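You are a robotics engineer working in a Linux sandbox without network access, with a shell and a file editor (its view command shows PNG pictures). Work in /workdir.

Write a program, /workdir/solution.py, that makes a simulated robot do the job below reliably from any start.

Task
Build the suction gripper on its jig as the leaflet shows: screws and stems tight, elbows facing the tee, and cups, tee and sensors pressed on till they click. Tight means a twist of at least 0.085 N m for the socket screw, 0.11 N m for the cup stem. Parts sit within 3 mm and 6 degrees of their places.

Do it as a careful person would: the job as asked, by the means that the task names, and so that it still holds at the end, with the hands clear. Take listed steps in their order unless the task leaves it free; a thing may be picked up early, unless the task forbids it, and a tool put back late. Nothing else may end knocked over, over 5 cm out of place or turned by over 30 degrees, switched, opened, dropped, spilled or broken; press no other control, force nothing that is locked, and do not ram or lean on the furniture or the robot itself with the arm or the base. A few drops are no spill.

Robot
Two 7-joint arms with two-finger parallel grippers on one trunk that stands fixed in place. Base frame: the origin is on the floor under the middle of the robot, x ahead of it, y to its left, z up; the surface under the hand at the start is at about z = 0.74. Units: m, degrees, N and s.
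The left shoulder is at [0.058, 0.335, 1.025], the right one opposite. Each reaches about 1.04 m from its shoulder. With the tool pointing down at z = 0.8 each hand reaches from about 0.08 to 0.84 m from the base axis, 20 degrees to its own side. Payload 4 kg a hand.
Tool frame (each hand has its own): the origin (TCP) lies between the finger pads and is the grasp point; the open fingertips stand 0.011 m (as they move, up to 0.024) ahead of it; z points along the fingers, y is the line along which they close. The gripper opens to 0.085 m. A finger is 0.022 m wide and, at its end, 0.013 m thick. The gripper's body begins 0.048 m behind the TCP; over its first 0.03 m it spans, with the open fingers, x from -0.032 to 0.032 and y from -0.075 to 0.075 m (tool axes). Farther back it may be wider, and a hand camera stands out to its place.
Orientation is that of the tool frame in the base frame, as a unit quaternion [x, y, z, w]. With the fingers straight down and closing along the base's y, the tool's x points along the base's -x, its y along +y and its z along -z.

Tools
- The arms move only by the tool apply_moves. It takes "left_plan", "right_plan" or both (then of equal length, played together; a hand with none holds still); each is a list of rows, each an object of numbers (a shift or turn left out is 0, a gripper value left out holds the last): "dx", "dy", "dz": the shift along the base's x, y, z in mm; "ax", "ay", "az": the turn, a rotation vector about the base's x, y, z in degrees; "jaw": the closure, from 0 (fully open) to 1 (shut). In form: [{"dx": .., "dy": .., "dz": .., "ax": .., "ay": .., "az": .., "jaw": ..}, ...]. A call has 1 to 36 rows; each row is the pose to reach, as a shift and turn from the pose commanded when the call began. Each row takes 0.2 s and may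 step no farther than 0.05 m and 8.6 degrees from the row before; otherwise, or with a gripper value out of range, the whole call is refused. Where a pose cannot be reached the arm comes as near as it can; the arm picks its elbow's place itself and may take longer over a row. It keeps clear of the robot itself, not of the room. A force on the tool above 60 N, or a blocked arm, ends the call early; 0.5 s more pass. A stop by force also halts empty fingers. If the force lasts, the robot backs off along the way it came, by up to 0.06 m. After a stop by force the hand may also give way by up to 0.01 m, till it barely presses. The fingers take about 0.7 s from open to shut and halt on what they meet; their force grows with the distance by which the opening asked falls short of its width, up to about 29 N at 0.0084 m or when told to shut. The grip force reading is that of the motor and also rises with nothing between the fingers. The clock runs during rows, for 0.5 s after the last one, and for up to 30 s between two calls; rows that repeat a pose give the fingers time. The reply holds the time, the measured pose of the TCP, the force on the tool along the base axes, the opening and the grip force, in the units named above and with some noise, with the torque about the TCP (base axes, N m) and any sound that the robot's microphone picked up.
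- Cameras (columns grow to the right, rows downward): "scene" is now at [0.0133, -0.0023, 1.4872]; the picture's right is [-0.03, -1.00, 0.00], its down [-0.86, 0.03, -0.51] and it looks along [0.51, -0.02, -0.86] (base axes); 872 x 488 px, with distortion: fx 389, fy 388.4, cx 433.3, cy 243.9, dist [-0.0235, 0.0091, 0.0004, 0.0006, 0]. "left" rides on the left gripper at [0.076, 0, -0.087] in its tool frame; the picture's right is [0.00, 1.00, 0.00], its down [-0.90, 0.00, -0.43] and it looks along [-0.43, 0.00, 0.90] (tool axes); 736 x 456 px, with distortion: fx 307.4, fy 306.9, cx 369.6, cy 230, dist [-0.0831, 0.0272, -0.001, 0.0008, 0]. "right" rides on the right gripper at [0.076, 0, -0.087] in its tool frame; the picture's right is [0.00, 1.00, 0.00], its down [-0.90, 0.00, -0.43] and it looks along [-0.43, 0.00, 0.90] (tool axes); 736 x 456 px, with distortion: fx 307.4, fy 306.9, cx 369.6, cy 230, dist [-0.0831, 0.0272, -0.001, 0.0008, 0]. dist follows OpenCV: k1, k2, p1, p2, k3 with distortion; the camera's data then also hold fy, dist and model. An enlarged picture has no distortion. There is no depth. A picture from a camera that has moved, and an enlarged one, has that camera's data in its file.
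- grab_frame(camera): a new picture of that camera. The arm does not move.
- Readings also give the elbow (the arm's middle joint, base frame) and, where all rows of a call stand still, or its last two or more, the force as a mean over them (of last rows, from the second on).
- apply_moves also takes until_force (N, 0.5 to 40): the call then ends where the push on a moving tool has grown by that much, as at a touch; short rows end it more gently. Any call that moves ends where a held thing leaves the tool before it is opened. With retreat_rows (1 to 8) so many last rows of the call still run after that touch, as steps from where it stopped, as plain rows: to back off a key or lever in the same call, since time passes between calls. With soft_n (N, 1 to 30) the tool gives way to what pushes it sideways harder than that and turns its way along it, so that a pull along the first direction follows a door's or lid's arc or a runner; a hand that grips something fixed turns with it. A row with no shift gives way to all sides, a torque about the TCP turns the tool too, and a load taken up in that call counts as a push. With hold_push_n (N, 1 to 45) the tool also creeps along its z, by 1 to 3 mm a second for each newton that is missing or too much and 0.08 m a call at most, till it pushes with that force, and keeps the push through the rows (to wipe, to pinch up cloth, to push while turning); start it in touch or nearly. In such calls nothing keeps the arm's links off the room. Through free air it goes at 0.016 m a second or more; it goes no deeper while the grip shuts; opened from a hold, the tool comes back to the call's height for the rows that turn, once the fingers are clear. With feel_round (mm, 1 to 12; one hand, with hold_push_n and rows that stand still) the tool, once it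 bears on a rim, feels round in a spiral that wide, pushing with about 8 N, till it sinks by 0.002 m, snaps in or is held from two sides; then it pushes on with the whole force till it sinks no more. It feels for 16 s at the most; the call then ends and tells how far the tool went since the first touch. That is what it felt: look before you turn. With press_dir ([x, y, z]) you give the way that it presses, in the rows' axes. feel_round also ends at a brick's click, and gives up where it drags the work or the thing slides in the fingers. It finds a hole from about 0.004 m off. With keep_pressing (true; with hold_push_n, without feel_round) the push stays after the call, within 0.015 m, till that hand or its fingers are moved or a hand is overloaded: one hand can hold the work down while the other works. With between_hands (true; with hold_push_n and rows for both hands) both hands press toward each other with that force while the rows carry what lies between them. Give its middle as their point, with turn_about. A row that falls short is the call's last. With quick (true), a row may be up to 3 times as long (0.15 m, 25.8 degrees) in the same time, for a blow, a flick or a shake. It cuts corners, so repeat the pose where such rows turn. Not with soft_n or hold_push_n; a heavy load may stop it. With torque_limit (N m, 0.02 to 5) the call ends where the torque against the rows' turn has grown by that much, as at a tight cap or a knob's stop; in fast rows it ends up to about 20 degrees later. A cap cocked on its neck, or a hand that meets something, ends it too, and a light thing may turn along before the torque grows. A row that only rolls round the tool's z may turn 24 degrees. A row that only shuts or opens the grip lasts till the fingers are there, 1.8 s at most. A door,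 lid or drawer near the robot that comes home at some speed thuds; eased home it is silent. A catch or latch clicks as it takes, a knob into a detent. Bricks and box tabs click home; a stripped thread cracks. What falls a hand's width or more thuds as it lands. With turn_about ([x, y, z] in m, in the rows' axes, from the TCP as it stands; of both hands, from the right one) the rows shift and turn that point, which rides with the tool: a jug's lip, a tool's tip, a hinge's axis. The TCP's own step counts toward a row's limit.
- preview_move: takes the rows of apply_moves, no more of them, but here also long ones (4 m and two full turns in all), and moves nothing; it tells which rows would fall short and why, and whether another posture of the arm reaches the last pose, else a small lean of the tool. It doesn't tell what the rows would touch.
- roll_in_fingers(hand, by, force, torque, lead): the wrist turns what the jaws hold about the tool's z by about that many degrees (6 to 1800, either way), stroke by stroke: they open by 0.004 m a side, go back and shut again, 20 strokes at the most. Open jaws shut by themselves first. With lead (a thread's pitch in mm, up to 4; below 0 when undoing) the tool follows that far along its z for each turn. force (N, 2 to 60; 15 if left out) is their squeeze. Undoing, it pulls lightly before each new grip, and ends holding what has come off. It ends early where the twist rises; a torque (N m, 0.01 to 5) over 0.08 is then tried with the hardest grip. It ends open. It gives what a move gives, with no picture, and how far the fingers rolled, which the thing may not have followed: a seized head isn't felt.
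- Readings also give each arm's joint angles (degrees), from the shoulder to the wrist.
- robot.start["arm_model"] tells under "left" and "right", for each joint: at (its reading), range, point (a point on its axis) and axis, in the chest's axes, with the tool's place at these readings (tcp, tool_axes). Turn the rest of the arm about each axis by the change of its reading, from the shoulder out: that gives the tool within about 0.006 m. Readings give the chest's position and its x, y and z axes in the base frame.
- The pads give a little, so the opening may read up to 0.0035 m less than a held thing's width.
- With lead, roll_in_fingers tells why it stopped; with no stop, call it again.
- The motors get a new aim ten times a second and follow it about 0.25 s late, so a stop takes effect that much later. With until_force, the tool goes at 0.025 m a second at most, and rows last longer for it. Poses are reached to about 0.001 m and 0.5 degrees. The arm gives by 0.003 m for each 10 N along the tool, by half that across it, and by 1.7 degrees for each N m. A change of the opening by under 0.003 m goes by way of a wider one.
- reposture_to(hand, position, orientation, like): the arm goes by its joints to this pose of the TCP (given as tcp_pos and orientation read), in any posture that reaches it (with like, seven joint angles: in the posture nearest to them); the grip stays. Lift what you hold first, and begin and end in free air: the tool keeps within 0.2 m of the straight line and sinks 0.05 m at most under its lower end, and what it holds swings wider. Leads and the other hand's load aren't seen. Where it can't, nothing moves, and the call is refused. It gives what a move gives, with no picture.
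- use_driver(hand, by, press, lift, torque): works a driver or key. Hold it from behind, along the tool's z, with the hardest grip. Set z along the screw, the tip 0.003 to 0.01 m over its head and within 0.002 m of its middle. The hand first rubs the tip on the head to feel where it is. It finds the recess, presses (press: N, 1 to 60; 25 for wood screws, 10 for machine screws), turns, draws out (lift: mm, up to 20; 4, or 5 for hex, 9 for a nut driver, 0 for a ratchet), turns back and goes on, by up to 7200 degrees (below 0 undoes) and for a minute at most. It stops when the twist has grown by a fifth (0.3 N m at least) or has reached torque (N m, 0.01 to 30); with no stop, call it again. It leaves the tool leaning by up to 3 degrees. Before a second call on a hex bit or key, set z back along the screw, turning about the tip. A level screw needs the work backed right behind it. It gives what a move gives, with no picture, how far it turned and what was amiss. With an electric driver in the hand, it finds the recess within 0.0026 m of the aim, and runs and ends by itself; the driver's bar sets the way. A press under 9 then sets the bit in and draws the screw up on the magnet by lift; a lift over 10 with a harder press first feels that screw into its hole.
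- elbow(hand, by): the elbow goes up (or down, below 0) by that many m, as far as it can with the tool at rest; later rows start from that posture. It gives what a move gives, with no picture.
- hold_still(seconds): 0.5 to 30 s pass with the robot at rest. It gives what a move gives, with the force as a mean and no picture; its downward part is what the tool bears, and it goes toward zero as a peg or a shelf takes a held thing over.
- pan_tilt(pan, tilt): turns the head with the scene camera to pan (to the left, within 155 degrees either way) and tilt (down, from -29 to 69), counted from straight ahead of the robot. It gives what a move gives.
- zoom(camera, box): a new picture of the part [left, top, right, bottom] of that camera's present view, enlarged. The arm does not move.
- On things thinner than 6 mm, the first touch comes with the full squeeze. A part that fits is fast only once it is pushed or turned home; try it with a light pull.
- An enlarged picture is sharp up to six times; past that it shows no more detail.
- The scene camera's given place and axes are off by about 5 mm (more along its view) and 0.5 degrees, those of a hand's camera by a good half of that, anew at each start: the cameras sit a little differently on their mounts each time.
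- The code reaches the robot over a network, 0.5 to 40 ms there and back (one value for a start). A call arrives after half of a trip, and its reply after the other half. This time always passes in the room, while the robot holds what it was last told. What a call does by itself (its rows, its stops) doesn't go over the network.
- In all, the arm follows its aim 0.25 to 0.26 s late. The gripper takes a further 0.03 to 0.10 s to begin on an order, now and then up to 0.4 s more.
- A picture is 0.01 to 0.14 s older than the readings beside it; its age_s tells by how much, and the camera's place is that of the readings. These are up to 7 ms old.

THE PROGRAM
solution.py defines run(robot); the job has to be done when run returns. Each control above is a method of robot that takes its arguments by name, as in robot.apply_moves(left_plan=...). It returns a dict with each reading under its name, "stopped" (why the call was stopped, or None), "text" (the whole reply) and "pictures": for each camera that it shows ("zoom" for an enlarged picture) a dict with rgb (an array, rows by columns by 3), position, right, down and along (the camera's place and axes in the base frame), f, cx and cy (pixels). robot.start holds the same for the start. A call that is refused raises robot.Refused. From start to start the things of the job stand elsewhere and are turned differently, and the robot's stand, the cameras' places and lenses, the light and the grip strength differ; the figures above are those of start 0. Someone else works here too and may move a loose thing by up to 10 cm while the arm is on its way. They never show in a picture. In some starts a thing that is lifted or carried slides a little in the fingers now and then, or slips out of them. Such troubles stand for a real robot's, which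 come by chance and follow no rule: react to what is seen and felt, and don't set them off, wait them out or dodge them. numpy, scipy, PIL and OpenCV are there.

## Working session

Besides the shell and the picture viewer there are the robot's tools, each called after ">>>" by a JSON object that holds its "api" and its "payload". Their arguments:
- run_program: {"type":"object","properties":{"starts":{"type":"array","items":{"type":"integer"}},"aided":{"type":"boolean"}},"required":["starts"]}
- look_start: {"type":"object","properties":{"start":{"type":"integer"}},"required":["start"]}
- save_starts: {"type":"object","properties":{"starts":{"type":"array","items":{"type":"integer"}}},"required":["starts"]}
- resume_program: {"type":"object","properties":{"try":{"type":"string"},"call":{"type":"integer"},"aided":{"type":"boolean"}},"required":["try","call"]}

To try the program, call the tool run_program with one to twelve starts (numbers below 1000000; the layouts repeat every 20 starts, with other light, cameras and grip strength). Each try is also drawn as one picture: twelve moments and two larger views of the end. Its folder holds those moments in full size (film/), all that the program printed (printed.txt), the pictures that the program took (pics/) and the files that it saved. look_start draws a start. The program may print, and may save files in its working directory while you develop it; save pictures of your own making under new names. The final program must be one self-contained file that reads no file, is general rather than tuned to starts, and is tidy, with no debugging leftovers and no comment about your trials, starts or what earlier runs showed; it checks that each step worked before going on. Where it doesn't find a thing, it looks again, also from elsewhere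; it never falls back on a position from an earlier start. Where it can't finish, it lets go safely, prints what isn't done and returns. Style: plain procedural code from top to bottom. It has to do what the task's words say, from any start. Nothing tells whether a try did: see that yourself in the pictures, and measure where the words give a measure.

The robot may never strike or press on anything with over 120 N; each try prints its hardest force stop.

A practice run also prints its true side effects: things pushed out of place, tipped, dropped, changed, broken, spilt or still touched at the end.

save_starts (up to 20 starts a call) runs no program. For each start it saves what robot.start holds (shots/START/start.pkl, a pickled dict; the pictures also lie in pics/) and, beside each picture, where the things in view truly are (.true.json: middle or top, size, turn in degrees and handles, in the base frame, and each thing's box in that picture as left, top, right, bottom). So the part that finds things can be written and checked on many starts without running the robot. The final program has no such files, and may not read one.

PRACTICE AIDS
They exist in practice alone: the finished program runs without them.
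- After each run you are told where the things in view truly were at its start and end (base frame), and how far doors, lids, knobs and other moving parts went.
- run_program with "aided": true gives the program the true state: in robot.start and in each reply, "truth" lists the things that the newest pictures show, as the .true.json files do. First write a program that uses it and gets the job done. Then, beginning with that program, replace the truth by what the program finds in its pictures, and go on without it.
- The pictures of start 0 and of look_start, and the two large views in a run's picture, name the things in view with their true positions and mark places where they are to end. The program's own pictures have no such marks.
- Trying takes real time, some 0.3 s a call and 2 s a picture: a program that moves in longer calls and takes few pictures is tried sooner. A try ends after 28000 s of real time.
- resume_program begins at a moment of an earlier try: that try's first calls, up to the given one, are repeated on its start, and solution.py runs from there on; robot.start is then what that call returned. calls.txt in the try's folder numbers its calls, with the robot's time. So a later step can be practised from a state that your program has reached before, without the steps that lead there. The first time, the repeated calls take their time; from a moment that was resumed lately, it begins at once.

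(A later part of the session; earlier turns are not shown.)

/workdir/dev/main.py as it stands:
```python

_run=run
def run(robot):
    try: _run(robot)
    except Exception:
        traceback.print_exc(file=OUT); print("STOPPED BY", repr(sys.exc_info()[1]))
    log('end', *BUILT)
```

```bash
cd /workdir && wc -l src/*.py dev/hooks.py dev/main.py solution.py && ls runs | tail -8
```

```text
   223 src/a_geometry.py
   168 src/b_parts.py
   166 src/c_vision.py
   270 src/d_arms.py
   241 src/e_survey.py
   138 src/f_grips.py
   195 src/g_handling.py
   276 src/h_building.py
    63 src/z_run.py
    83 dev/hooks.py
     7 dev/main.py
  1830 solution.py
  3660 total
017_start8
017_start9
018_start0
019_start0
020_start0
021_start1
021_start2
021_start3
```

```bash
cd /workdir && cat dev/hooks.py dev/main.py dev/mk.sh dev/ev.py dev/sl.sh dev/ed.py
```

```text
# ---- dev hooks
import pickle,sys,time,traceback
OUT=open('out.txt','w',buffering=1); DEPTH=[0]; NPIC=[0]; CAP=[2400]; TAG=['']
def desc(T): return '(%.1f %.1f %.1f y%.1f l%.1f)'%(*T[:3,3],heading(T[:3,0]),lean(T))
def short(v):
    if isinstance(v,np.ndarray): return desc(v) if v.shape==(4,4) else str(np.round(v,1).tolist()) if v.size<8 else 'arr'
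    if isinstance(v,(float,np.floating)): return '%.2f'%v
    if isinstance(v,dict): return 'pic%d'%v['n'] if 'n' in v else '.'
    if isinstance(v,(list,tuple)): return '['+' '.join(short(x) for x in v[:6])+']'
    return str(v)
def log(*a): print('%6.1f'%STATE.get('reading',{}).get('clock',0),' '*DEPTH[0]+' '.join(x if isinstance(x,str) else short(x) for x in a),file=OUT)
_photo=photo; _act=act; NCALL=[0]
def act(control,**kw):
    r=_act(control,**kw); NCALL[0]+=1
    if r.get('clock',0)>CAP[0]: raise RuntimeError('dev time cap')
    if control=='zoom': STATE['raw']=camera_pose(r['pictures']['zoom'])
    if 'truth' in r and control in('zoom','grab_frame'): STATE['truth']=r['truth']
    heard=[l for l in r['text'].splitlines() if 'heard' in l]
    if control!='zoom' and (r['stopped'] or heard or 'hold_push_n' in kw):
        h=kw.get('hand') or ('left' if 'left_plan' in kw else 'right')
        log('! #%d'%NCALL[0],h,measured(h),'F',reading(h,'wrist_force'),'op',opening(h),*heard,str(r['stopped'] or '').replace('the force on the tool changed by as much as was asked','force').replace('; the commanded pose is now the measured','')[:110],str({k:round(float(v),1) for k,v in kw.items() if k in('hold_push_n','feel_round')} or ''))
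    return r
def photo(camera,point=None,span=None):
    p=_photo(camera,point,span)
    q={k:v for k,v in p.items() if k!='rgb'}; q['png']=cv2.imencode('.jpg',p['rgb'],[cv2.IMWRITE_JPEG_QUALITY,97])[1]
    q.update(raw=STATE['raw'],tag=TAG[0] or sys._getframe(1).f_code.co_name,point=point,truth=STATE.get('truth'),reading={k:v for k,v in STATE['reading'].items() if k not in('pictures','truth','text')},mount=MOUNTS[camera].copy(),scene_mount=MOUNTS['scene'].copy(),
      things=dict(THINGS),load=dict(LOAD),built=list(BUILT),assembly=STATE.get('assembly'),n=NPIC[0],call=NCALL[0])
    with open('pics.pkl','ab') as f: pickle.dump(q,f)
    p['n']=NPIC[0]; NPIC[0]+=1
    return p
def truth_near(name,point):
    word={'dowel':'pin'}.get(kind_of(name),kind_of(name))
    c=[t for t in STATE.get('truth') or [] if t['name'].endswith(word)]
    if not c: return ''
    t=min(c,key=lambda t:norm(np.array(t['centre'])*1000-point))
    return 'TRUE %s y%s t%s'%(short(np.array(t['centre'])*1000-point),t['yaw'],t['tilt'])
def traced(fname,enter=True,after=None):
    f=globals()[fname]
    def g(*a,**k):
        if enter: log('>',fname,'#%d'%NCALL[0],*a)
        DEPTH[0]+=1; t=time.process_time()
        try: r=f(*a,**k)
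        finally: DEPTH[0]-=1
        t=time.process_time()-t
        log('<',fname,*(() if enter else a[:3]),'=',r,*(after(r,*a) if after else ()),'%.0fs'%t if t>2 else '')
        return r
    globals()[fname]=g
def _mid(name,T): return carried(T,middle(SHAPES[kind_of(name)]))
def _where(name): return (THINGS[name],truth_near(name,BODIES[name]['centre'])) if name in THINGS else ()
for n in 'survey build_in search hand_over set_down insert tighten run_down'.split(): traced(n)
_screw_home=screw_home
def screw_home(h,n):
    r=_screw_home(h,n)
    if 'truth' in STATE['robot'].start:
        withdraw(h,28 if 'stem' in n else 18,20); view_of(h,n); log('< ended',n,truth_near(n,_mid(n,seat_of(n))))
    return r
for n in 'calibrate find_fixture measure_fixture choose_grip pick carry is_fast start_thread press_till_click inspect sight_assembly askew pinch'.split(): traced(n,False)
traced('look',False,lambda r,h,n:_where(n)); traced('examine',True,lambda r,n,*a:_where(n))
traced('find_loose_parts',False,lambda r,p:[x for n in THINGS if n not in TRAY_SLOTS for x in ('\n          ',n,THINGS[n])])
traced('measure_load',False,lambda r,p,t:(LOAD['pose'],'prior',LOAD['prior'],truth_near(LOAD['name'],_mid(LOAD['name'],load_pose()))))
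traced('seen_on_assembly',False,lambda r,p,n:('seat',seat_of(n),truth_near(n,_mid(n,seat_of(n)))))
traced('push_down',False,lambda r,*a:('foot',load_pose()))
_twist=twist
def twist(h,a):
    r=_twist(h,a); log('twist',r,'yaw',tool_yaw(tool(h)),'op',opening(h)); return r
_fitted=fitted; _best=best_match; _sight=sightings
def fitted(pictures,*a,**k):
    r=_fitted(pictures,*a,**k)
    who=sys._getframe(1).f_code.co_name
    if who not in('fitted_part','matched'): log('  fit',who,pictures,'share',r[1])
    return r
def best_match(*a,**k):
    r=_best(*a,**k); who=sys._getframe(1).f_code.co_name
    if who in('seen_on_assembly',): log('  fit match',who,r[1])
    return r
def sightings(kind,pictures,*a,**k):
    r=_sight(kind,pictures,*a,**k)
    if sys._getframe(1).f_code.co_name!='find_loose_parts': log('  sightings',pictures,*[x for s,f in r for x in (s,f)])
    return r
_matched=matched
def matched(p,*a):
    r=_matched(p,*a); log('  fit matched',p,r[0],r[1]); return r

_run=run
def run(robot):
    try: _run(robot)
    except Exception:
        traceback.print_exc(file=OUT); print("STOPPED BY", repr(sys.exc_info()[1]))
    log('end', *BUILT)
#!/bin/sh
cd /workdir; cat $(ls src/[a-z]_*.py) dev/hooks.py ${1:-dev/main.py} > solution.py; python3 -m py_compile solution.py
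# per-run evaluation from the aided log
import sys,re,glob
for run in sorted(glob.glob('/workdir/runs/'+sys.argv[1]+'*'),key=lambda r:int(r.split('start')[-1])):
    L=open(run+'/out.txt').read().splitlines(); out=[]; name=None; y0=None; t0=0; ev=[]
    def flush(t):
        if name: out.append('%s:%d%s'%(name.replace(' ','')[:2]+name[-1]*name[-1].isdigit(),t-t0,'['+','.join(ev)+']' if ev else ''))
    t=0
    for l in L:
        try: t=float(l[:6])
        except ValueError: pass
        m=re.search(r'> build_in #\d+ (.*)',l)
        if m: flush(t); name=m.group(1).strip(); t0=t; ev=[]; n=0
        if '< askew' in l and name: flush(t); name=None
        m=re.search(r'< askew (.*) = (\S+)',l)
        if m: out.append('ask %s=%s'%(m.group(1)[:2],m.group(2)))
        if '< measure_load' in l:
            n+=1; m=re.search(r'TRUE .* y(\S+) t',l); y0=float(m.group(1)) if m else None
        if '< insert' in l:
            if n>1: ev.append('%dtries'%n)
            if 'False' in l: ev.append('insF')
            n=0
        for k,v in (('left the tool','LEFT'),('< look.*False','lookF'),('> search','search'),('< examine = False','exF'),('> hand_over','ho'),('< hand_over = False','hoF'),('> set_down','sd'),('tighten = False','TIGHTF'),('choose_grip.*= None','gripNone'),('feel_round','feel'),('start_thread.*False','threadF'),('till_click.*False','clickF'),('seen_on_assembly.*= None','unseen'),('sight_assembly.*= False','noasm'),('thud','thud'),('crack','CRACK'),('blocked|60 N','BLOCK'),('< pick.*False','pickF')):
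            if re.search(k,l):
                m=re.match(v+r'(\d*)$',ev[-1]) if ev else None
                if m: ev[-1]=v+str(int(m.group(1) or 1)+1)
                else: ev.append(v)
        m=re.search(r'< ended (screw|stem) .*TRUE .* y(\S+) t',l)
        if m and y0 is not None: ev.append('%d°'%((y0-float(m.group(2))+(180 if m.group(1)=='stem' else 0))%360-(180 if m.group(1)=='stem' else 0))); y0=None
    flush(t)
    print(run.split('/')[-1],'%ds'%t,' '.join(out),'|',open(run+'/printed.txt').read().strip().splitlines()[-1][:200])
#!/bin/sh
# compact log: dev/sl.sh RUN [from_t] [to_t]
python3 - "$@" <<'PY'
import sys,re,glob
f=sorted(glob.glob('/workdir/runs/'+sys.argv[1]) or glob.glob('/workdir/runs/'+sys.argv[1]+'*'))[0]+'/out.txt'
a=float(sys.argv[2]) if len(sys.argv)>2 else 0; b=float(sys.argv[3]) if len(sys.argv)>3 else 1e9
drop=re.compile(sys.argv[4] if len(sys.argv)>4 else '^$'); tw=[]; t=0
for l in open(f):
    try: t=float(l[:6])
    except ValueError: pass
    if not a<=t<=b or drop.search(l): continue
    if ' twist ' in l[:20]:
        w=l.split(); tw.append('%d'%round(float(w[2])*100)); continue
    if tw: print('        tw',' '.join(tw)); tw=[]
    l=re.sub(r'stopped in row \d+ \(\w+ hand\): ','',l.rstrip()); l=re.sub(r'; the commanded.*| by the amount asked.*','',l)
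    l=re.sub(r'\[(build in|set down|hand over) (\w+) \(.*?\) ',r'[\1 \2 ',l) if '< pick' in l else l
    print(re.sub(' +',' ',l.replace(' l180.0','').replace(' l0.0',''))[:200])
PY
import os; os.chdir('/workdir')
def _f(f): return [ 'src/'+x for x in os.listdir('src') if x.startswith(f+'_')][0] if len(f)==1 else f
def sub(f,a,b):
    f=_f(f); s=open(f).read(); assert s.count(a)>=1,(f,a); open(f,'w').write(s.replace(a,b))
def between(f,a,b,new):
    f=_f(f); s=open(f).read(); i=s.index(a); j=s.index(b,i) if b else len(s); open(f,'w').write(s[:i]+new+s[j:])
```

>>> {"api": "run_program", "payload": {"starts": [4,5,6,7,8,9,10,11,12,13,14,15], "aided": true}}

```text
start 4: the program ran to its end; ended at 1317 s after 760 calls; force stops 0; side effects: none; picture: runs/022_start4/film.png
truly, at the start (base frame, m): head block middle [0.463, -0.307, 0.76], turned -147.0 degrees; cross bar middle [0.556, 0.067, 0.76], turned -95.0 degrees; dowel pin middle [0.377, 0.248, 0.757], turned -93.0 degrees; banjo elbow middle [0.3, -0.133, 0.746], turned 6.0 degrees; brass spacer middle [0.32, -0.169, 0.745], turned 117.0 degrees; dowel pin middle [0.432, 0.246, 0.757], turned -93.0 degrees; banjo elbow middle [0.562, -0.149, 0.746], turned -25.0 degrees; brass spacer middle [0.572, -0.066, 0.745], turned -47.0 degrees; socket screw middle [0.382, 0.356, 0.755], turned -93.0 degrees; socket screw middle [0.38, 0.302, 0.755], turned -93.0 degrees; cup stem middle [0.437, 0.354, 0.772], turned -93.0 degrees; cup stem middle [0.435, 0.3, 0.772], turned -93.0 degrees; suction cup middle [0.499, -0.157, 0.749], turned 170.0 degrees; suction cup middle [0.365, -0.139, 0.749], turned 158.0 degrees; plate sensor middle [0.492, 0.351, 0.773], turned -93.0 degrees;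 plate sensor middle [0.49, 0.297, 0.773], turned -93.0 degrees
truly, at the end (base frame, m): head block middle [0.41, 0.05, 0.802], turned -91.0 degrees; cross bar middle [0.41, 0.05, 0.826], turned -90.0 degrees; dowel pin middle [0.424, 0.05, 0.822], turned -31.0 degrees; banjo elbow middle [0.41, 0.001, 0.849], turned 91.0 degrees; brass spacer middle [0.41, -0.005, 0.86], turned 146.0 degrees; dowel pin middle [0.396, 0.05, 0.822], turned -25.0 degrees; banjo elbow middle [0.41, 0.098, 0.849], turned -89.0 degrees; brass spacer middle [0.41, 0.104, 0.86], turned 15.0 degrees; socket screw middle [0.41, 0.068, 0.826], turned -11.0 degrees; socket screw middle [0.41, 0.032, 0.826], turned 1.0 degrees; cup stem middle [0.41, 0.105, 0.848], turned -113.0 degrees; cup stem middle [0.41, -0.005, 0.848], turned -108.0 degrees; suction cup middle [0.41, 0.105, 0.874], turned -130.0 degrees; suction cup middle [0.41, -0.005, 0.874], turned -169.0 degrees; plate sensor middle [0.41, 0.136, 0.85], turned -166.0 degrees; plate sensor middle [0.411, -0.037, 0.85], turned 1.0 degrees
The gripper is built.

start 5: the program ran to its end; ended at 1384 s after 710 calls; force stops 0; side effects: none; picture: runs/022_start5/film.png
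truly, at the start (base frame, m): head block middle [0.361, -0.024, 0.76], turned -96.0 degrees; cross bar middle [0.599, -0.073, 0.76], turned -97.0 degrees; dowel pin middle [0.426, 0.164, 0.757], turned -89.0 degrees; banjo elbow middle [0.663, 0.131, 0.746], turned 144.0 degrees; brass spacer middle [0.614, 0.107, 0.745], turned -63.0 degrees; dowel pin middle [0.481, 0.164, 0.757], turned -89.0 degrees; banjo elbow middle [0.354, -0.212, 0.746], turned 178.0 degrees; brass spacer middle [0.487, -0.274, 0.745], turned 143.0 degrees; socket screw middle [0.424, 0.271, 0.755], turned -89.0 degrees; socket screw middle [0.425, 0.217, 0.755], turned -89.0 degrees; cup stem middle [0.479, 0.272, 0.772], turned -89.0 degrees; cup stem middle [0.48, 0.218, 0.772], turned -89.0 degrees; suction cup middle [0.634, -0.212, 0.749], turned 55.0 degrees; suction cup middle [0.667, -0.082, 0.749], turned 157.0 degrees; plate sensor middle [0.534, 0.273, 0.773], turned -89.0 degrees; plate sensor middle [0.535, 0.219, 0.773], turned -89.0 degrees
truly, at the end (base frame, m): head block middle [0.46, 0.0, 0.802], turned -90.0 degrees; cross bar middle [0.459, 0.0, 0.826], turned -90.0 degrees; dowel pin middle [0.474, 0.0, 0.822], turned -62.0 degrees; banjo elbow middle [0.459, -0.048, 0.849], turned 90.0 degrees; brass spacer middle [0.46, -0.055, 0.86], turned -92.0 degrees; dowel pin middle [0.446, 0.0, 0.822], turned -113.0 degrees; banjo elbow middle [0.46, 0.048, 0.849], turned -89.0 degrees; brass spacer middle [0.459, 0.055, 0.86], turned -142.0 degrees; socket screw middle [0.46, 0.018, 0.826], turned -112.0 degrees; socket screw middle [0.46, -0.018, 0.826], turned 80.0 degrees; cup stem middle [0.459, 0.055, 0.848], turned -100.0 degrees; cup stem middle [0.46,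 -0.055, 0.848], turned -98.0 degrees; suction cup middle [0.46, -0.055, 0.874], turned 131.0 degrees; suction cup middle [0.459, 0.055, 0.874], turned -128.0 degrees; plate sensor middle [0.459, 0.086, 0.85], turned 14.0 degrees; plate sensor middle [0.46, -0.087, 0.85], turned -168.0 degrees
The gripper is built.

start 6: the program ran to its end; ended at 1119 s after 563 calls; force stops 0; side effects: none; picture: runs/022_start6/film.png
truly, at the start (base frame, m): head block middle [0.434, -0.308, 0.76], turned -117.0 degrees; cross bar middle [0.588, 0.026, 0.76], turned -88.0 degrees; dowel pin middle [0.386, 0.204, 0.757], turned -81.0 degrees; banjo elbow middle [0.353, 0.035, 0.746], turned -132.0 degrees; brass spacer middle [0.654, 0.131, 0.745], turned 67.0 degrees; dowel pin middle [0.441, 0.213, 0.757], turned -81.0 degrees; banjo elbow middle [0.539, -0.236, 0.746], turned -142.0 degrees; brass spacer middle [0.656, -0.222, 0.745], turned -112.0 degrees; socket screw middle [0.369, 0.311, 0.755], turned -81.0 degrees; socket screw middle [0.378, 0.257, 0.755], turned -81.0 degrees; cup stem middle [0.424, 0.319, 0.772], turned -81.0 degrees; cup stem middle [0.432, 0.266, 0.772], turned -81.0 degrees; suction cup middle [0.524, -0.148, 0.749], turned 53.0 degrees; suction cup middle [0.629, -0.284, 0.749], turned 28.0 degrees; plate sensor middle [0.478, 0.328, 0.773], turned -81.0 degrees; plate sensor middle [0.487, 0.275, 0.773], turned -81.0 degrees
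truly, at the end (base frame, m): head block middle [0.46, 0.0, 0.802], turned -90.0 degrees; cross bar middle [0.459, 0.0, 0.826], turned -90.0 degrees; dowel pin middle [0.474, 0.0, 0.822], turned -73.0 degrees; banjo elbow middle [0.459, -0.049, 0.849], turned 90.0 degrees; brass spacer middle [0.459, -0.055, 0.86], turned 20.0 degrees; dowel pin middle [0.446, 0.0, 0.822], turned -50.0 degrees; banjo elbow middle [0.46, 0.048, 0.849], turned -91.0 degrees; brass spacer middle [0.46, 0.055, 0.86], turned -20.0 degrees; socket screw middle [0.46, 0.018, 0.826], turned -170.0 degrees; socket screw middle [0.46, -0.018, 0.826], turned 65.0 degrees; cup stem middle [0.46, 0.055, 0.848], turned -95.0 degrees; cup stem middle [0.459, -0.055, 0.848], turned -85.0 degrees; suction cup middle [0.46, 0.055, 0.874], turned 142.0 degrees; suction cup middle [0.459, -0.055, 0.874], turned 114.0 degrees; plate sensor middle [0.46, 0.087, 0.85], turned 163.0 degrees; plate sensor middle [0.459, -0.087, 0.85], turned -167.0 degrees
The gripper is built.

start 7: the program ran to its end; ended at 1281 s after 273 calls; force stops 0; side effects: none; picture: runs/022_start7/film.png
truly, at the start (base frame, m): head block middle [0.595, -0.129, 0.76], turned -88.0 degrees; cross bar middle [0.619, 0.014, 0.76], turned -88.0 degrees; dowel pin middle [0.383, 0.152, 0.757], turned -86.0 degrees; banjo elbow middle [0.348, -0.195, 0.746], turned 111.0 degrees; brass spacer middle [0.688, -0.187, 0.745], turned -161.0 degrees; dowel pin middle [0.438, 0.156, 0.757], turned -86.0 degrees; banjo elbow middle [0.53, -0.272, 0.746], turned -132.0 degrees; brass spacer middle [0.472, -0.132, 0.745], turned 36.0 degrees; socket screw middle [0.374, 0.26, 0.755], turned -86.0 degrees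; socket screw middle [0.379, 0.206, 0.755], turned -86.0 degrees; cup stem middle [0.429, 0.264, 0.772], turned -86.0 degrees; cup stem middle [0.433, 0.21, 0.772], turned -86.0 degrees; suction cup middle [0.48, -0.342, 0.749], turned 49.0 degrees; suction cup middle [0.678, -0.113, 0.749], turned 23.0 degrees; plate sensor middle [0.484, 0.268, 0.773], turned -86.0 degrees; plate sensor middle [0.488, 0.214, 0.773], turned -86.0 degrees
truly, at the end (base frame, m): head block middle [0.46, 0.0, 0.802], turned -89.0 degrees; cross bar middle [0.568, 0.01, 0.744], turned -89.0 degrees; dowel pin middle [0.474, 0.0, 0.822], turned -90.0 degrees; banjo elbow middle [0.348, -0.195, 0.746], turned 111.0 degrees; brass spacer middle [0.688, -0.187, 0.745], turned -161.0 degrees; dowel pin middle [0.446, 0.0, 0.822], turned -150.0 degrees; banjo elbow middle [0.53, -0.272, 0.746], turned -132.0 degrees; brass spacer middle [0.472, -0.132, 0.745], turned 36.0 degrees; socket screw middle [0.375, 0.26, 0.755], turned -86.0 degrees; socket screw middle [0.379, 0.206, 0.755], turned -86.0 degrees; cup stem middle [0.429, 0.264, 0.772], turned -86.0 degrees; cup stem middle [0.433, 0.21, 0.772], turned -86.0 degrees; suction cup middle [0.48, -0.342, 0.749], turned 49.0 degrees; suction cup middle [0.678, -0.113, 0.749], turned 23.0 degrees; plate sensor middle [0.484, 0.268, 0.773], turned -86.0 degrees; plate sensor middle [0.488, 0.214, 0.773], turned -86.0 degrees
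Not done: bar is not built in; screw 1 is not built in; screw 2 is not built in; stem 1 is not built in; stem 2 is not built in; elbow 1 is not built in; elbow 2 is not built in; spacer 1 is not built in; spacer 2 is not built in; cup 1 is not built in; cup 2 is not built in; tee is not built in; sensor 1 is not built in; sensor 2 is not built in

start 8: the program ran to its end; ended at 1420 s after 715 calls; force stops 0; side effects: none; picture: runs/022_start8/film.png
truly, at the start (base frame, m): head block middle [0.576, -0.18, 0.76], turned -3.0 degrees; cross bar middle [0.469, -0.066, 0.76], turned -95.0 degrees; dowel pin middle [0.338, 0.107, 0.757], turned -64.0 degrees; banjo elbow middle [0.555, 0.049, 0.746], turned -22.0 degrees; brass spacer middle [0.438, -0.331, 0.745], turned 123.0 degrees; dowel pin middle [0.388, 0.131, 0.757], turned -64.0 degrees; banjo elbow middle [0.239, -0.18, 0.746], turned -138.0 degrees; brass spacer middle [0.328, -0.275, 0.745], turned 112.0 degrees; socket screw middle [0.291, 0.204, 0.755], turned -64.0 degrees; socket screw middle [0.315, 0.156, 0.755], turned -64.0 degrees; cup stem middle [0.34, 0.228, 0.772], turned -64.0 degrees; cup stem middle [0.364, 0.18, 0.772], turned -64.0 degrees; suction cup middle [0.413, -0.29, 0.749], turned 114.0 degrees; suction cup middle [0.353, -0.216, 0.749], turned 134.0 degrees; plate sensor middle [0.39, 0.252, 0.773], turned -64.0 degrees; plate sensor middle [0.413, 0.204, 0.773], turned -64.0 degrees
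truly, at the end (base frame, m): head block middle [0.36, -0.05, 0.802], turned 88.0 degrees; cross bar middle [0.36, -0.049, 0.826], turned -91.0 degrees; dowel pin middle [0.374, -0.05, 0.822], turned -21.0 degrees; banjo elbow middle [0.359, -0.098, 0.849], turned 86.0 degrees; brass spacer middle [0.36, 0.005, 0.86], turned -130.0 degrees; dowel pin middle [0.346, -0.049, 0.822], turned -75.0 degrees; banjo elbow middle [0.36, -0.001, 0.849], turned -91.0 degrees; brass spacer middle [0.359, -0.105, 0.86], turned 139.0 degrees; socket screw middle [0.361, -0.032, 0.826], turned 105.0 degrees; socket screw middle [0.36, -0.068, 0.826], turned 107.0 degrees; cup stem middle [0.361, 0.006, 0.848], turned -71.0 degrees; cup stem middle [0.359, -0.104, 0.848], turned -77.0 degrees; suction cup middle [0.361, 0.006, 0.874], turned 171.0 degrees; suction cup middle [0.359, -0.104, 0.874], turned -167.0 degrees; plate sensor middle [0.362, 0.036, 0.85], turned 16.0 degrees; plate sensor middle [0.358, -0.137, 0.849], turned -30.0 degrees
The gripper is built.

start 9: the program ran to its end; ended at 1343 s after 660 calls; force stops 0; side effects: none; picture: runs/022_start9/film.png
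truly, at the start (base frame, m): head block middle [0.66, -0.372, 0.76], turned -130.0 degrees; cross bar middle [0.628, -0.037, 0.76], turned -86.0 degrees; dowel pin middle [0.361, 0.124, 0.757], turned -92.0 degrees; banjo elbow middle [0.65, 0.112, 0.746], turned 48.0 degrees; brass spacer middle [0.675, -0.297, 0.745], turned 33.0 degrees; dowel pin middle [0.416, 0.122, 0.757], turned -92.0 degrees; banjo elbow middle [0.574, -0.203, 0.746], turned 40.0 degrees; brass spacer middle [0.462, -0.193, 0.745], turned 98.0 degrees; socket screw middle [0.365, 0.232, 0.755], turned -92.0 degrees; socket screw middle [0.363, 0.178, 0.755], turned -92.0 degrees; cup stem middle [0.42, 0.23, 0.772], turned -92.0 degrees; cup stem middle [0.418, 0.176, 0.772], turned -92.0 degrees; suction cup middle [0.345, -0.23, 0.749], turned 128.0 degrees; suction cup middle [0.401, -0.265, 0.749], turned -110.0 degrees; plate sensor middle [0.475, 0.229, 0.773], turned -92.0 degrees; plate sensor middle [0.473, 0.175, 0.773], turned -92.0 degrees
truly, at the end (base frame, m): head block middle [0.46, -0.05, 0.802], turned -90.0 degrees; cross bar middle [0.46, -0.05, 0.826], turned -91.0 degrees; dowel pin middle [0.474, -0.05, 0.822], turned -63.0 degrees; banjo elbow middle [0.46, -0.001, 0.849], turned -91.0 degrees; brass spacer middle [0.498, -0.042, 0.761], turned 110.0 degrees; dowel pin middle [0.446, -0.05, 0.822], turned -12.0 degrees; banjo elbow middle [0.459, -0.098, 0.849], turned 89.0 degrees; brass spacer middle [0.459, -0.104, 0.86], turned 157.0 degrees; socket screw middle [0.46, -0.032, 0.826], turned -138.0 degrees; socket screw middle [0.46, -0.068, 0.826], turned 70.0 degrees; cup stem middle [0.46, 0.005, 0.848], turned -103.0 degrees; cup stem middle [0.459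, -0.105, 0.848], turned -84.0 degrees; suction cup middle [0.345, -0.23, 0.749], turned 128.0 degrees; suction cup middle [0.401, -0.265, 0.749], turned -110.0 degrees; plate sensor middle [0.475, 0.229, 0.773], turned -92.0 degrees; plate sensor middle [0.473, 0.175, 0.773], turned -92.0 degrees
Not done: spacer 2 is not built in; cup 1 is not built in; cup 2 is not built in; tee is not built in; sensor 1 is not built in; sensor 2 is not built in

start 10: the program ran to its end; ended at 1901 s after 474 calls; force stops 0; side effects: none; picture: runs/022_start10/film.png
truly, at the start (base frame, m): head block middle [0.446, -0.097, 0.76], turned 161.0 degrees; cross bar middle [0.523, 0.05, 0.76], turned -93.0 degrees; dowel pin middle [0.353, 0.21, 0.757], turned -72.0 degrees; banjo elbow middle [0.392, -0.293, 0.746], turned 108.0 degrees; brass spacer middle [0.332, -0.143, 0.745], turned 9.0 degrees; dowel pin middle [0.406, 0.226, 0.757], turned -72.0 degrees; banjo elbow middle [0.533, -0.099, 0.746], turned -109.0 degrees; brass spacer middle [0.281, -0.127, 0.745], turned 2.0 degrees; socket screw middle [0.321, 0.312, 0.755], turned -72.0 degrees; socket screw middle [0.337, 0.261, 0.755], turned -72.0 degrees; cup stem middle [0.373, 0.329, 0.772], turned -72.0 degrees; cup stem middle [0.389, 0.278, 0.772], turned -72.0 degrees; suction cup middle [0.452, -0.006, 0.749], turned 56.0 degrees; suction cup middle [0.385, -0.172, 0.749], turned 116.0 degrees; plate sensor middle [0.425, 0.346, 0.773], turned -72.0 degrees; plate sensor middle [0.442, 0.294, 0.773], turned -72.0 degrees
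truly, at the end (base frame, m): head block middle [0.36, 0.05, 0.802], turned 91.0 degrees; cross bar middle [0.473, 0.048, 0.744], turned -92.0 degrees; dowel pin middle [0.374, 0.05, 0.822], turned -74.0 degrees; banjo elbow middle [0.392, -0.293, 0.746], turned 108.0 degrees; brass spacer middle [0.332, -0.143, 0.745], turned 9.0 degrees; dowel pin middle [0.346, 0.049, 0.822], turned -150.0 degrees; banjo elbow middle [0.533, -0.099, 0.746], turned -109.0 degrees; brass spacer middle [0.281, -0.127, 0.745], turned 2.0 degrees; socket screw middle [0.321, 0.312, 0.755], turned -72.0 degrees; socket screw middle [0.337, 0.261, 0.755], turned -72.0 degrees; cup stem middle [0.373, 0.329, 0.772], turned -72.0 degrees; cup stem middle [0.389, 0.278, 0.772], turned -72.0 degrees; suction cup middle [0.431, -0.006, 0.752], turned 57.0 degrees; suction cup middle [0.385, -0.172, 0.749], turned 116.0 degrees; plate sensor middle [0.425, 0.346, 0.773], turned -72.0 degrees; plate sensor middle [0.442, 0.294, 0.773], turned -72.0 degrees
Not done: bar is not built in; screw 1 is not built in; screw 2 is not built in; stem 1 is not built in; stem 2 is not built in; elbow 1 is not built in; elbow 2 is not built in; spacer 1 is not built in; spacer 2 is not built in; cup 1 is not built in; cup 2 is not built in; tee is not built in; sensor 1 is not built in; sensor 2 is not built in

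start 11: the program ran to its end; ended at 999 s after 490 calls; force stops 0; side effects: none; picture: runs/022_start11/film.png
truly, at the start (base frame, m): head block middle [0.344, -0.264, 0.76], turned 135.0 degrees; cross bar middle [0.578, 0.007, 0.76], turned -85.0 degrees; dowel pin middle [0.331, 0.158, 0.757], turned -87.0 degrees; banjo elbow middle [0.497, -0.082, 0.746], turned -77.0 degrees; brass spacer middle [0.53, -0.129, 0.745], turned 176.0 degrees; dowel pin middle [0.386, 0.16, 0.757], turned -87.0 degrees; banjo elbow middle [0.292, -0.071, 0.746], turned -22.0 degrees; brass spacer middle [0.505, -0.188, 0.745], turned -39.0 degrees; socket screw middle [0.326, 0.266, 0.755], turned -87.0 degrees; socket screw middle [0.328, 0.212, 0.755], turned -87.0 degrees; cup stem middle [0.381, 0.268, 0.772], turned -87.0 degrees; cup stem middle [0.383, 0.214, 0.772], turned -87.0 degrees; suction cup middle [0.302, -0.179, 0.749], turned -161.0 degrees; suction cup middle [0.542, -0.309, 0.749], turned -76.0 degrees; plate sensor middle [0.436, 0.271, 0.773], turned -87.0 degrees; plate sensor middle [0.438, 0.217, 0.773], turned -87.0 degrees
truly, at the end (base frame, m): head block middle [0.41, 0.0, 0.802], turned 90.0 degrees; cross bar middle [0.41, 0.0, 0.826], turned -90.0 degrees; banjo elbow middle [0.41, 0.048, 0.849], turned -90.0 degrees; brass spacer middle [0.41, 0.055, 0.86], turned -126.0 degrees; dowel pin middle [0.396, 0.0, 0.822], turned -13.0 degrees; banjo elbow middle [0.409, -0.048, 0.849], turned 89.0 degrees; brass spacer middle [0.409, -0.055, 0.86], turned 19.0 degrees; socket screw middle [0.41, 0.018, 0.826], turned 59.0 degrees; socket screw middle [0.41, -0.018, 0.826], turned 63.0 degrees; cup stem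 middle [0.41, 0.055, 0.848], turned -82.0 degrees; cup stem middle [0.409, -0.055, 0.848], turned -85.0 degrees; suction cup middle [0.41, 0.055, 0.874], turned -147.0 degrees; suction cup middle [0.409, -0.055, 0.874], turned -2.0 degrees; plate sensor middle [0.41, 0.087, 0.849], turned 19.0 degrees; plate sensor middle [0.409, -0.087, 0.849], turned -33.0 degrees; tube tee middle [0.41, 0.0, 0.842], turned 89.0 degrees
The gripper is built.

start 12: the program ran to its end; ended at 984 s after 522 calls; force stops 0; side effects: none; picture: runs/022_start12/film.png
truly, at the start (base frame, m): head block middle [0.329, -0.085, 0.76], turned 40.0 degrees; cross bar middle [0.49, 0.097, 0.76], turned -75.0 degrees; banjo elbow middle [0.567, -0.16, 0.746], turned -4.0 degrees; brass spacer middle [0.602, -0.079, 0.745], turned 124.0 degrees; dowel pin middle [0.328, 0.31, 0.757], turned -114.0 degrees; banjo elbow middle [0.444, -0.093, 0.746], turned -152.0 degrees; brass spacer middle [0.399, -0.143, 0.745], turned 166.0 degrees; cup stem middle [0.372, 0.408, 0.772], turned -114.0 degrees; cup stem middle [0.35, 0.359, 0.772], turned -114.0 degrees; suction cup middle [0.503, -0.039, 0.749], turned -137.0 degrees; suction cup middle [0.254, -0.046, 0.749], turned 101.0 degrees; plate sensor middle [0.422, 0.386, 0.773], turned -114.0 degrees; plate sensor middle [0.4, 0.337, 0.773], turned -114.0 degrees; tube tee middle [0.433, 0.278, 0.765], turned -114.0 degrees; t-handle hex key middle [0.479, 0.365, 0.803], turned -114.0 degrees; parts rack middle [0.375, 0.348, 0.765], turned -114.0 degrees
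truly, at the end (base frame, m): head block middle [0.36, 0.1, 0.802], turned 89.0 degrees; cross bar middle [0.36, 0.1, 0.826], turned -90.0 degrees; banjo elbow middle [0.36, 0.051, 0.849], turned 90.0 degrees; brass spacer middle [0.36, 0.154, 0.86], turned -162.0 degrees; dowel pin middle [0.346, 0.1, 0.822], turned 0.0 degrees; banjo elbow middle [0.36, 0.148, 0.849], turned -90.0 degrees; brass spacer middle [0.36, 0.045, 0.86], turned -150.0 degrees; socket screw middle [0.36, 0.118, 0.826], turned -44.0 degrees; socket screw middle [0.36, 0.082, 0.826], turned 7.0 degrees; cup stem middle [0.36, 0.155, 0.848], turned -146.0 degrees; cup stem middle [0.36, 0.045, 0.848], turned -130.0 degrees; suction cup middle [0.36, 0.155, 0.874], turned -51.0 degrees; suction cup middle [0.36, 0.045, 0.874], turned 116.0 degrees; plate sensor middle [0.36, 0.186, 0.85], turned -165.0 degrees; plate sensor middle [0.36, 0.013, 0.849], turned -165.0 degrees; tube tee middle [0.36, 0.1, 0.842], turned 90.0 degrees
The gripper is built.

start 13: the program ran to its end; ended at 1282 s after 666 calls; force stops 0; side effects: none; picture: runs/022_start13/film.png
truly, at the start (base frame, m): head block middle [0.402, -0.37, 0.76], turned -21.0 degrees; cross bar middle [0.513, -0.133, 0.76], turned -74.0 degrees; dowel pin middle [0.332, 0.132, 0.757], turned -103.0 degrees; banjo elbow middle [0.464, -0.284, 0.746], turned 77.0 degrees; brass spacer middle [0.263, -0.188, 0.745], turned -30.0 degrees; dowel pin middle [0.386, 0.12, 0.757], turned -103.0 degrees; banjo elbow middle [0.551, -0.287, 0.746], turned -72.0 degrees; brass spacer middle [0.413, -0.25, 0.745], turned -160.0 degrees; socket screw middle [0.356, 0.238, 0.755], turned -103.0 degrees; socket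 screw middle [0.344, 0.185, 0.755], turned -103.0 degrees; cup stem middle [0.409, 0.226, 0.772], turned -103.0 degrees; cup stem middle [0.397, 0.173, 0.772], turned -103.0 degrees; suction cup middle [0.486, 0.015, 0.749], turned 60.0 degrees; suction cup middle [0.552, -0.388, 0.749], turned -74.0 degrees; plate sensor middle [0.463, 0.214, 0.773], turned -103.0 degrees; plate sensor middle [0.451, 0.161, 0.773], turned -103.0 degrees
truly, at the end (base frame, m): head block middle [0.36, -0.1, 0.802], turned 90.0 degrees; cross bar middle [0.361, -0.1, 0.826], turned -89.0 degrees; dowel pin middle [0.374, -0.1, 0.822], turned -62.0 degrees; banjo elbow middle [0.36, -0.052, 0.849], turned -90.0 degrees; brass spacer middle [0.361, -0.155, 0.86], turned -103.0 degrees; dowel pin middle [0.346, -0.1, 0.822], turned -88.0 degrees; banjo elbow middle [0.361, -0.148, 0.849], turned 91.0 degrees; brass spacer middle [0.36, -0.045, 0.86], turned -162.0 degrees; socket screw middle [0.36, -0.082, 0.826], turned 50.0 degrees; socket screw middle [0.36, -0.118, 0.827], turned -57.0 degrees; cup stem middle [0.36, -0.045, 0.848], turned -113.0 degrees; cup stem middle [0.361, -0.155, 0.848], turned -115.0 degrees; suction cup middle [0.361, -0.155, 0.874], turned 44.0 degrees; suction cup middle [0.36, -0.045, 0.874], turned 14.0 degrees; plate sensor middle [0.36, -0.013, 0.849], turned -178.0 degrees; plate sensor middle [0.362, -0.186, 0.85], turned -167.0 degrees
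The gripper is built.

start 14: the program ran to its end; ended at 944 s after 497 calls; force stops 0; side effects: none; picture: runs/022_start14/film.png
truly, at the start (base frame, m): head block middle [0.422, -0.152, 0.76], turned -16.0 degrees; cross bar middle [0.594, -0.053, 0.76], turned -95.0 degrees; dowel pin middle [0.426, 0.19, 0.757], turned -81.0 degrees; banjo elbow middle [0.612, -0.262, 0.746], turned -167.0 degrees; brass spacer middle [0.535, -0.13, 0.745], turned -117.0 degrees; dowel pin middle [0.48, 0.199, 0.757], turned -81.0 degrees; banjo elbow middle [0.369, -0.277, 0.746], turned 118.0 degrees; brass spacer middle [0.684, -0.14, 0.745], turned -173.0 degrees; socket screw middle [0.409, 0.297, 0.755], turned -81.0 degrees; socket screw middle [0.417, 0.243, 0.755], turned -81.0 degrees; cup stem middle [0.463, 0.306, 0.772], turned -81.0 degrees; cup stem middle [0.472, 0.252, 0.772], turned -81.0 degrees; suction cup middle [0.46, -0.212, 0.749], turned -158.0 degrees; suction cup middle [0.691, -0.323, 0.749], turned 144.0 degrees; plate sensor middle [0.517, 0.314, 0.773], turned -81.0 degrees; plate sensor middle [0.526, 0.261, 0.773], turned -81.0 degrees
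truly, at the end (base frame, m): head block middle [0.46, 0.0, 0.802], turned -91.0 degrees; cross bar middle [0.459, 0.0, 0.826], turned -90.0 degrees; dowel pin middle [0.474, 0.0, 0.822], turned -64.0 degrees; banjo elbow middle [0.459, 0.048, 0.849], turned -90.0 degrees; brass spacer middle [0.459, 0.055, 0.86], turned 167.0 degrees; dowel pin middle [0.446, 0.0, 0.822], turned 23.0 degrees; banjo elbow middle [0.46, -0.048, 0.849], turned 91.0 degrees; brass spacer middle [0.46, -0.055, 0.86], turned -85.0 degrees; socket screw middle [0.46, 0.018, 0.826], turned 61.0 degrees; socket screw middle [0.46, -0.018, 0.826], turned 76.0 degrees; cup stem middle [0.459, 0.055, 0.848], turned -99.0 degrees; cup stem middle [0.46, -0.055, 0.848], turned -97.0 degrees; suction cup middle [0.46, -0.055, 0.874], turned -98.0 degrees; suction cup middle [0.459, 0.055, 0.874], turned -123.0 degrees; plate sensor middle [0.459, 0.087, 0.85], turned 177.0 degrees; plate sensor middle [0.46, -0.087, 0.849], turned -168.0 degrees
The gripper is built.

start 15: the program ran to its end; ended at 887 s after 464 calls; force stops 0; side effects: none; picture: runs/022_start15/film.png
truly, at the start (base frame, m): head block middle [0.435, -0.145, 0.76], turned -88.0 degrees; cross bar middle [0.515, -0.003, 0.76], turned -93.0 degrees; banjo elbow middle [0.354, -0.274, 0.746], turned -20.0 degrees; brass spacer middle [0.478, -0.31, 0.745], turned 36.0 degrees; dowel pin middle [0.376, 0.22, 0.757], turned -88.0 degrees; banjo elbow middle [0.564, -0.175, 0.746], turned 54.0 degrees; brass spacer middle [0.587, -0.012, 0.745], turned 95.0 degrees; socket screw middle [0.317, 0.326, 0.755], turned -88.0 degrees; cup stem middle [0.372, 0.328, 0.772], turned -88.0 degrees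; cup stem middle [0.374, 0.274, 0.772], turned -88.0 degrees; suction cup middle [0.382, -0.132, 0.749], turned 169.0 degrees; suction cup middle [0.63, -0.15, 0.749], turned 79.0 degrees; plate sensor middle [0.426, 0.33, 0.773], turned -88.0 degrees; plate sensor middle [0.429, 0.276, 0.773], turned -88.0 degrees; tube tee middle [0.484, 0.238, 0.765], turned -88.0 degrees; t-handle hex key middle [0.486, 0.336, 0.803], turned -88.0 degrees
truly, at the end (base frame, m): head block middle [0.41, 0.05, 0.802], turned -91.0 degrees; cross bar middle [0.41, 0.05, 0.826], turned -91.0 degrees; banjo elbow middle [0.41, 0.002, 0.849], turned 89.0 degrees; brass spacer middle [0.411, 0.105, 0.86], turned 111.0 degrees; dowel pin middle [0.396, 0.05, 0.822], turned -26.0 degrees; banjo elbow middle [0.411, 0.098, 0.849], turned -90.0 degrees; brass spacer middle [0.41, -0.005, 0.86], turned 157.0 degrees; socket screw middle [0.411, 0.068, 0.826], turned 79.0 degrees; socket screw middle [0.41, 0.032, 0.827], turned 46.0 degrees; cup stem middle [0.411, 0.105, 0.848], turned -103.0 degrees; cup stem middle [0.41, -0.005, 0.848], turned -88.0 degrees; suction cup middle [0.41, -0.005, 0.875], turned -146.0 degrees; suction cup middle [0.411, 0.105, 0.874], turned 153.0 degrees; plate sensor middle [0.411, 0.137, 0.85], turned 17.0 degrees; plate sensor middle [0.409, -0.037, 0.85], turned -166.0 degrees; tube tee middle [0.41, 0.05, 0.842], turned 90.0 degrees
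The gripper is built.
```

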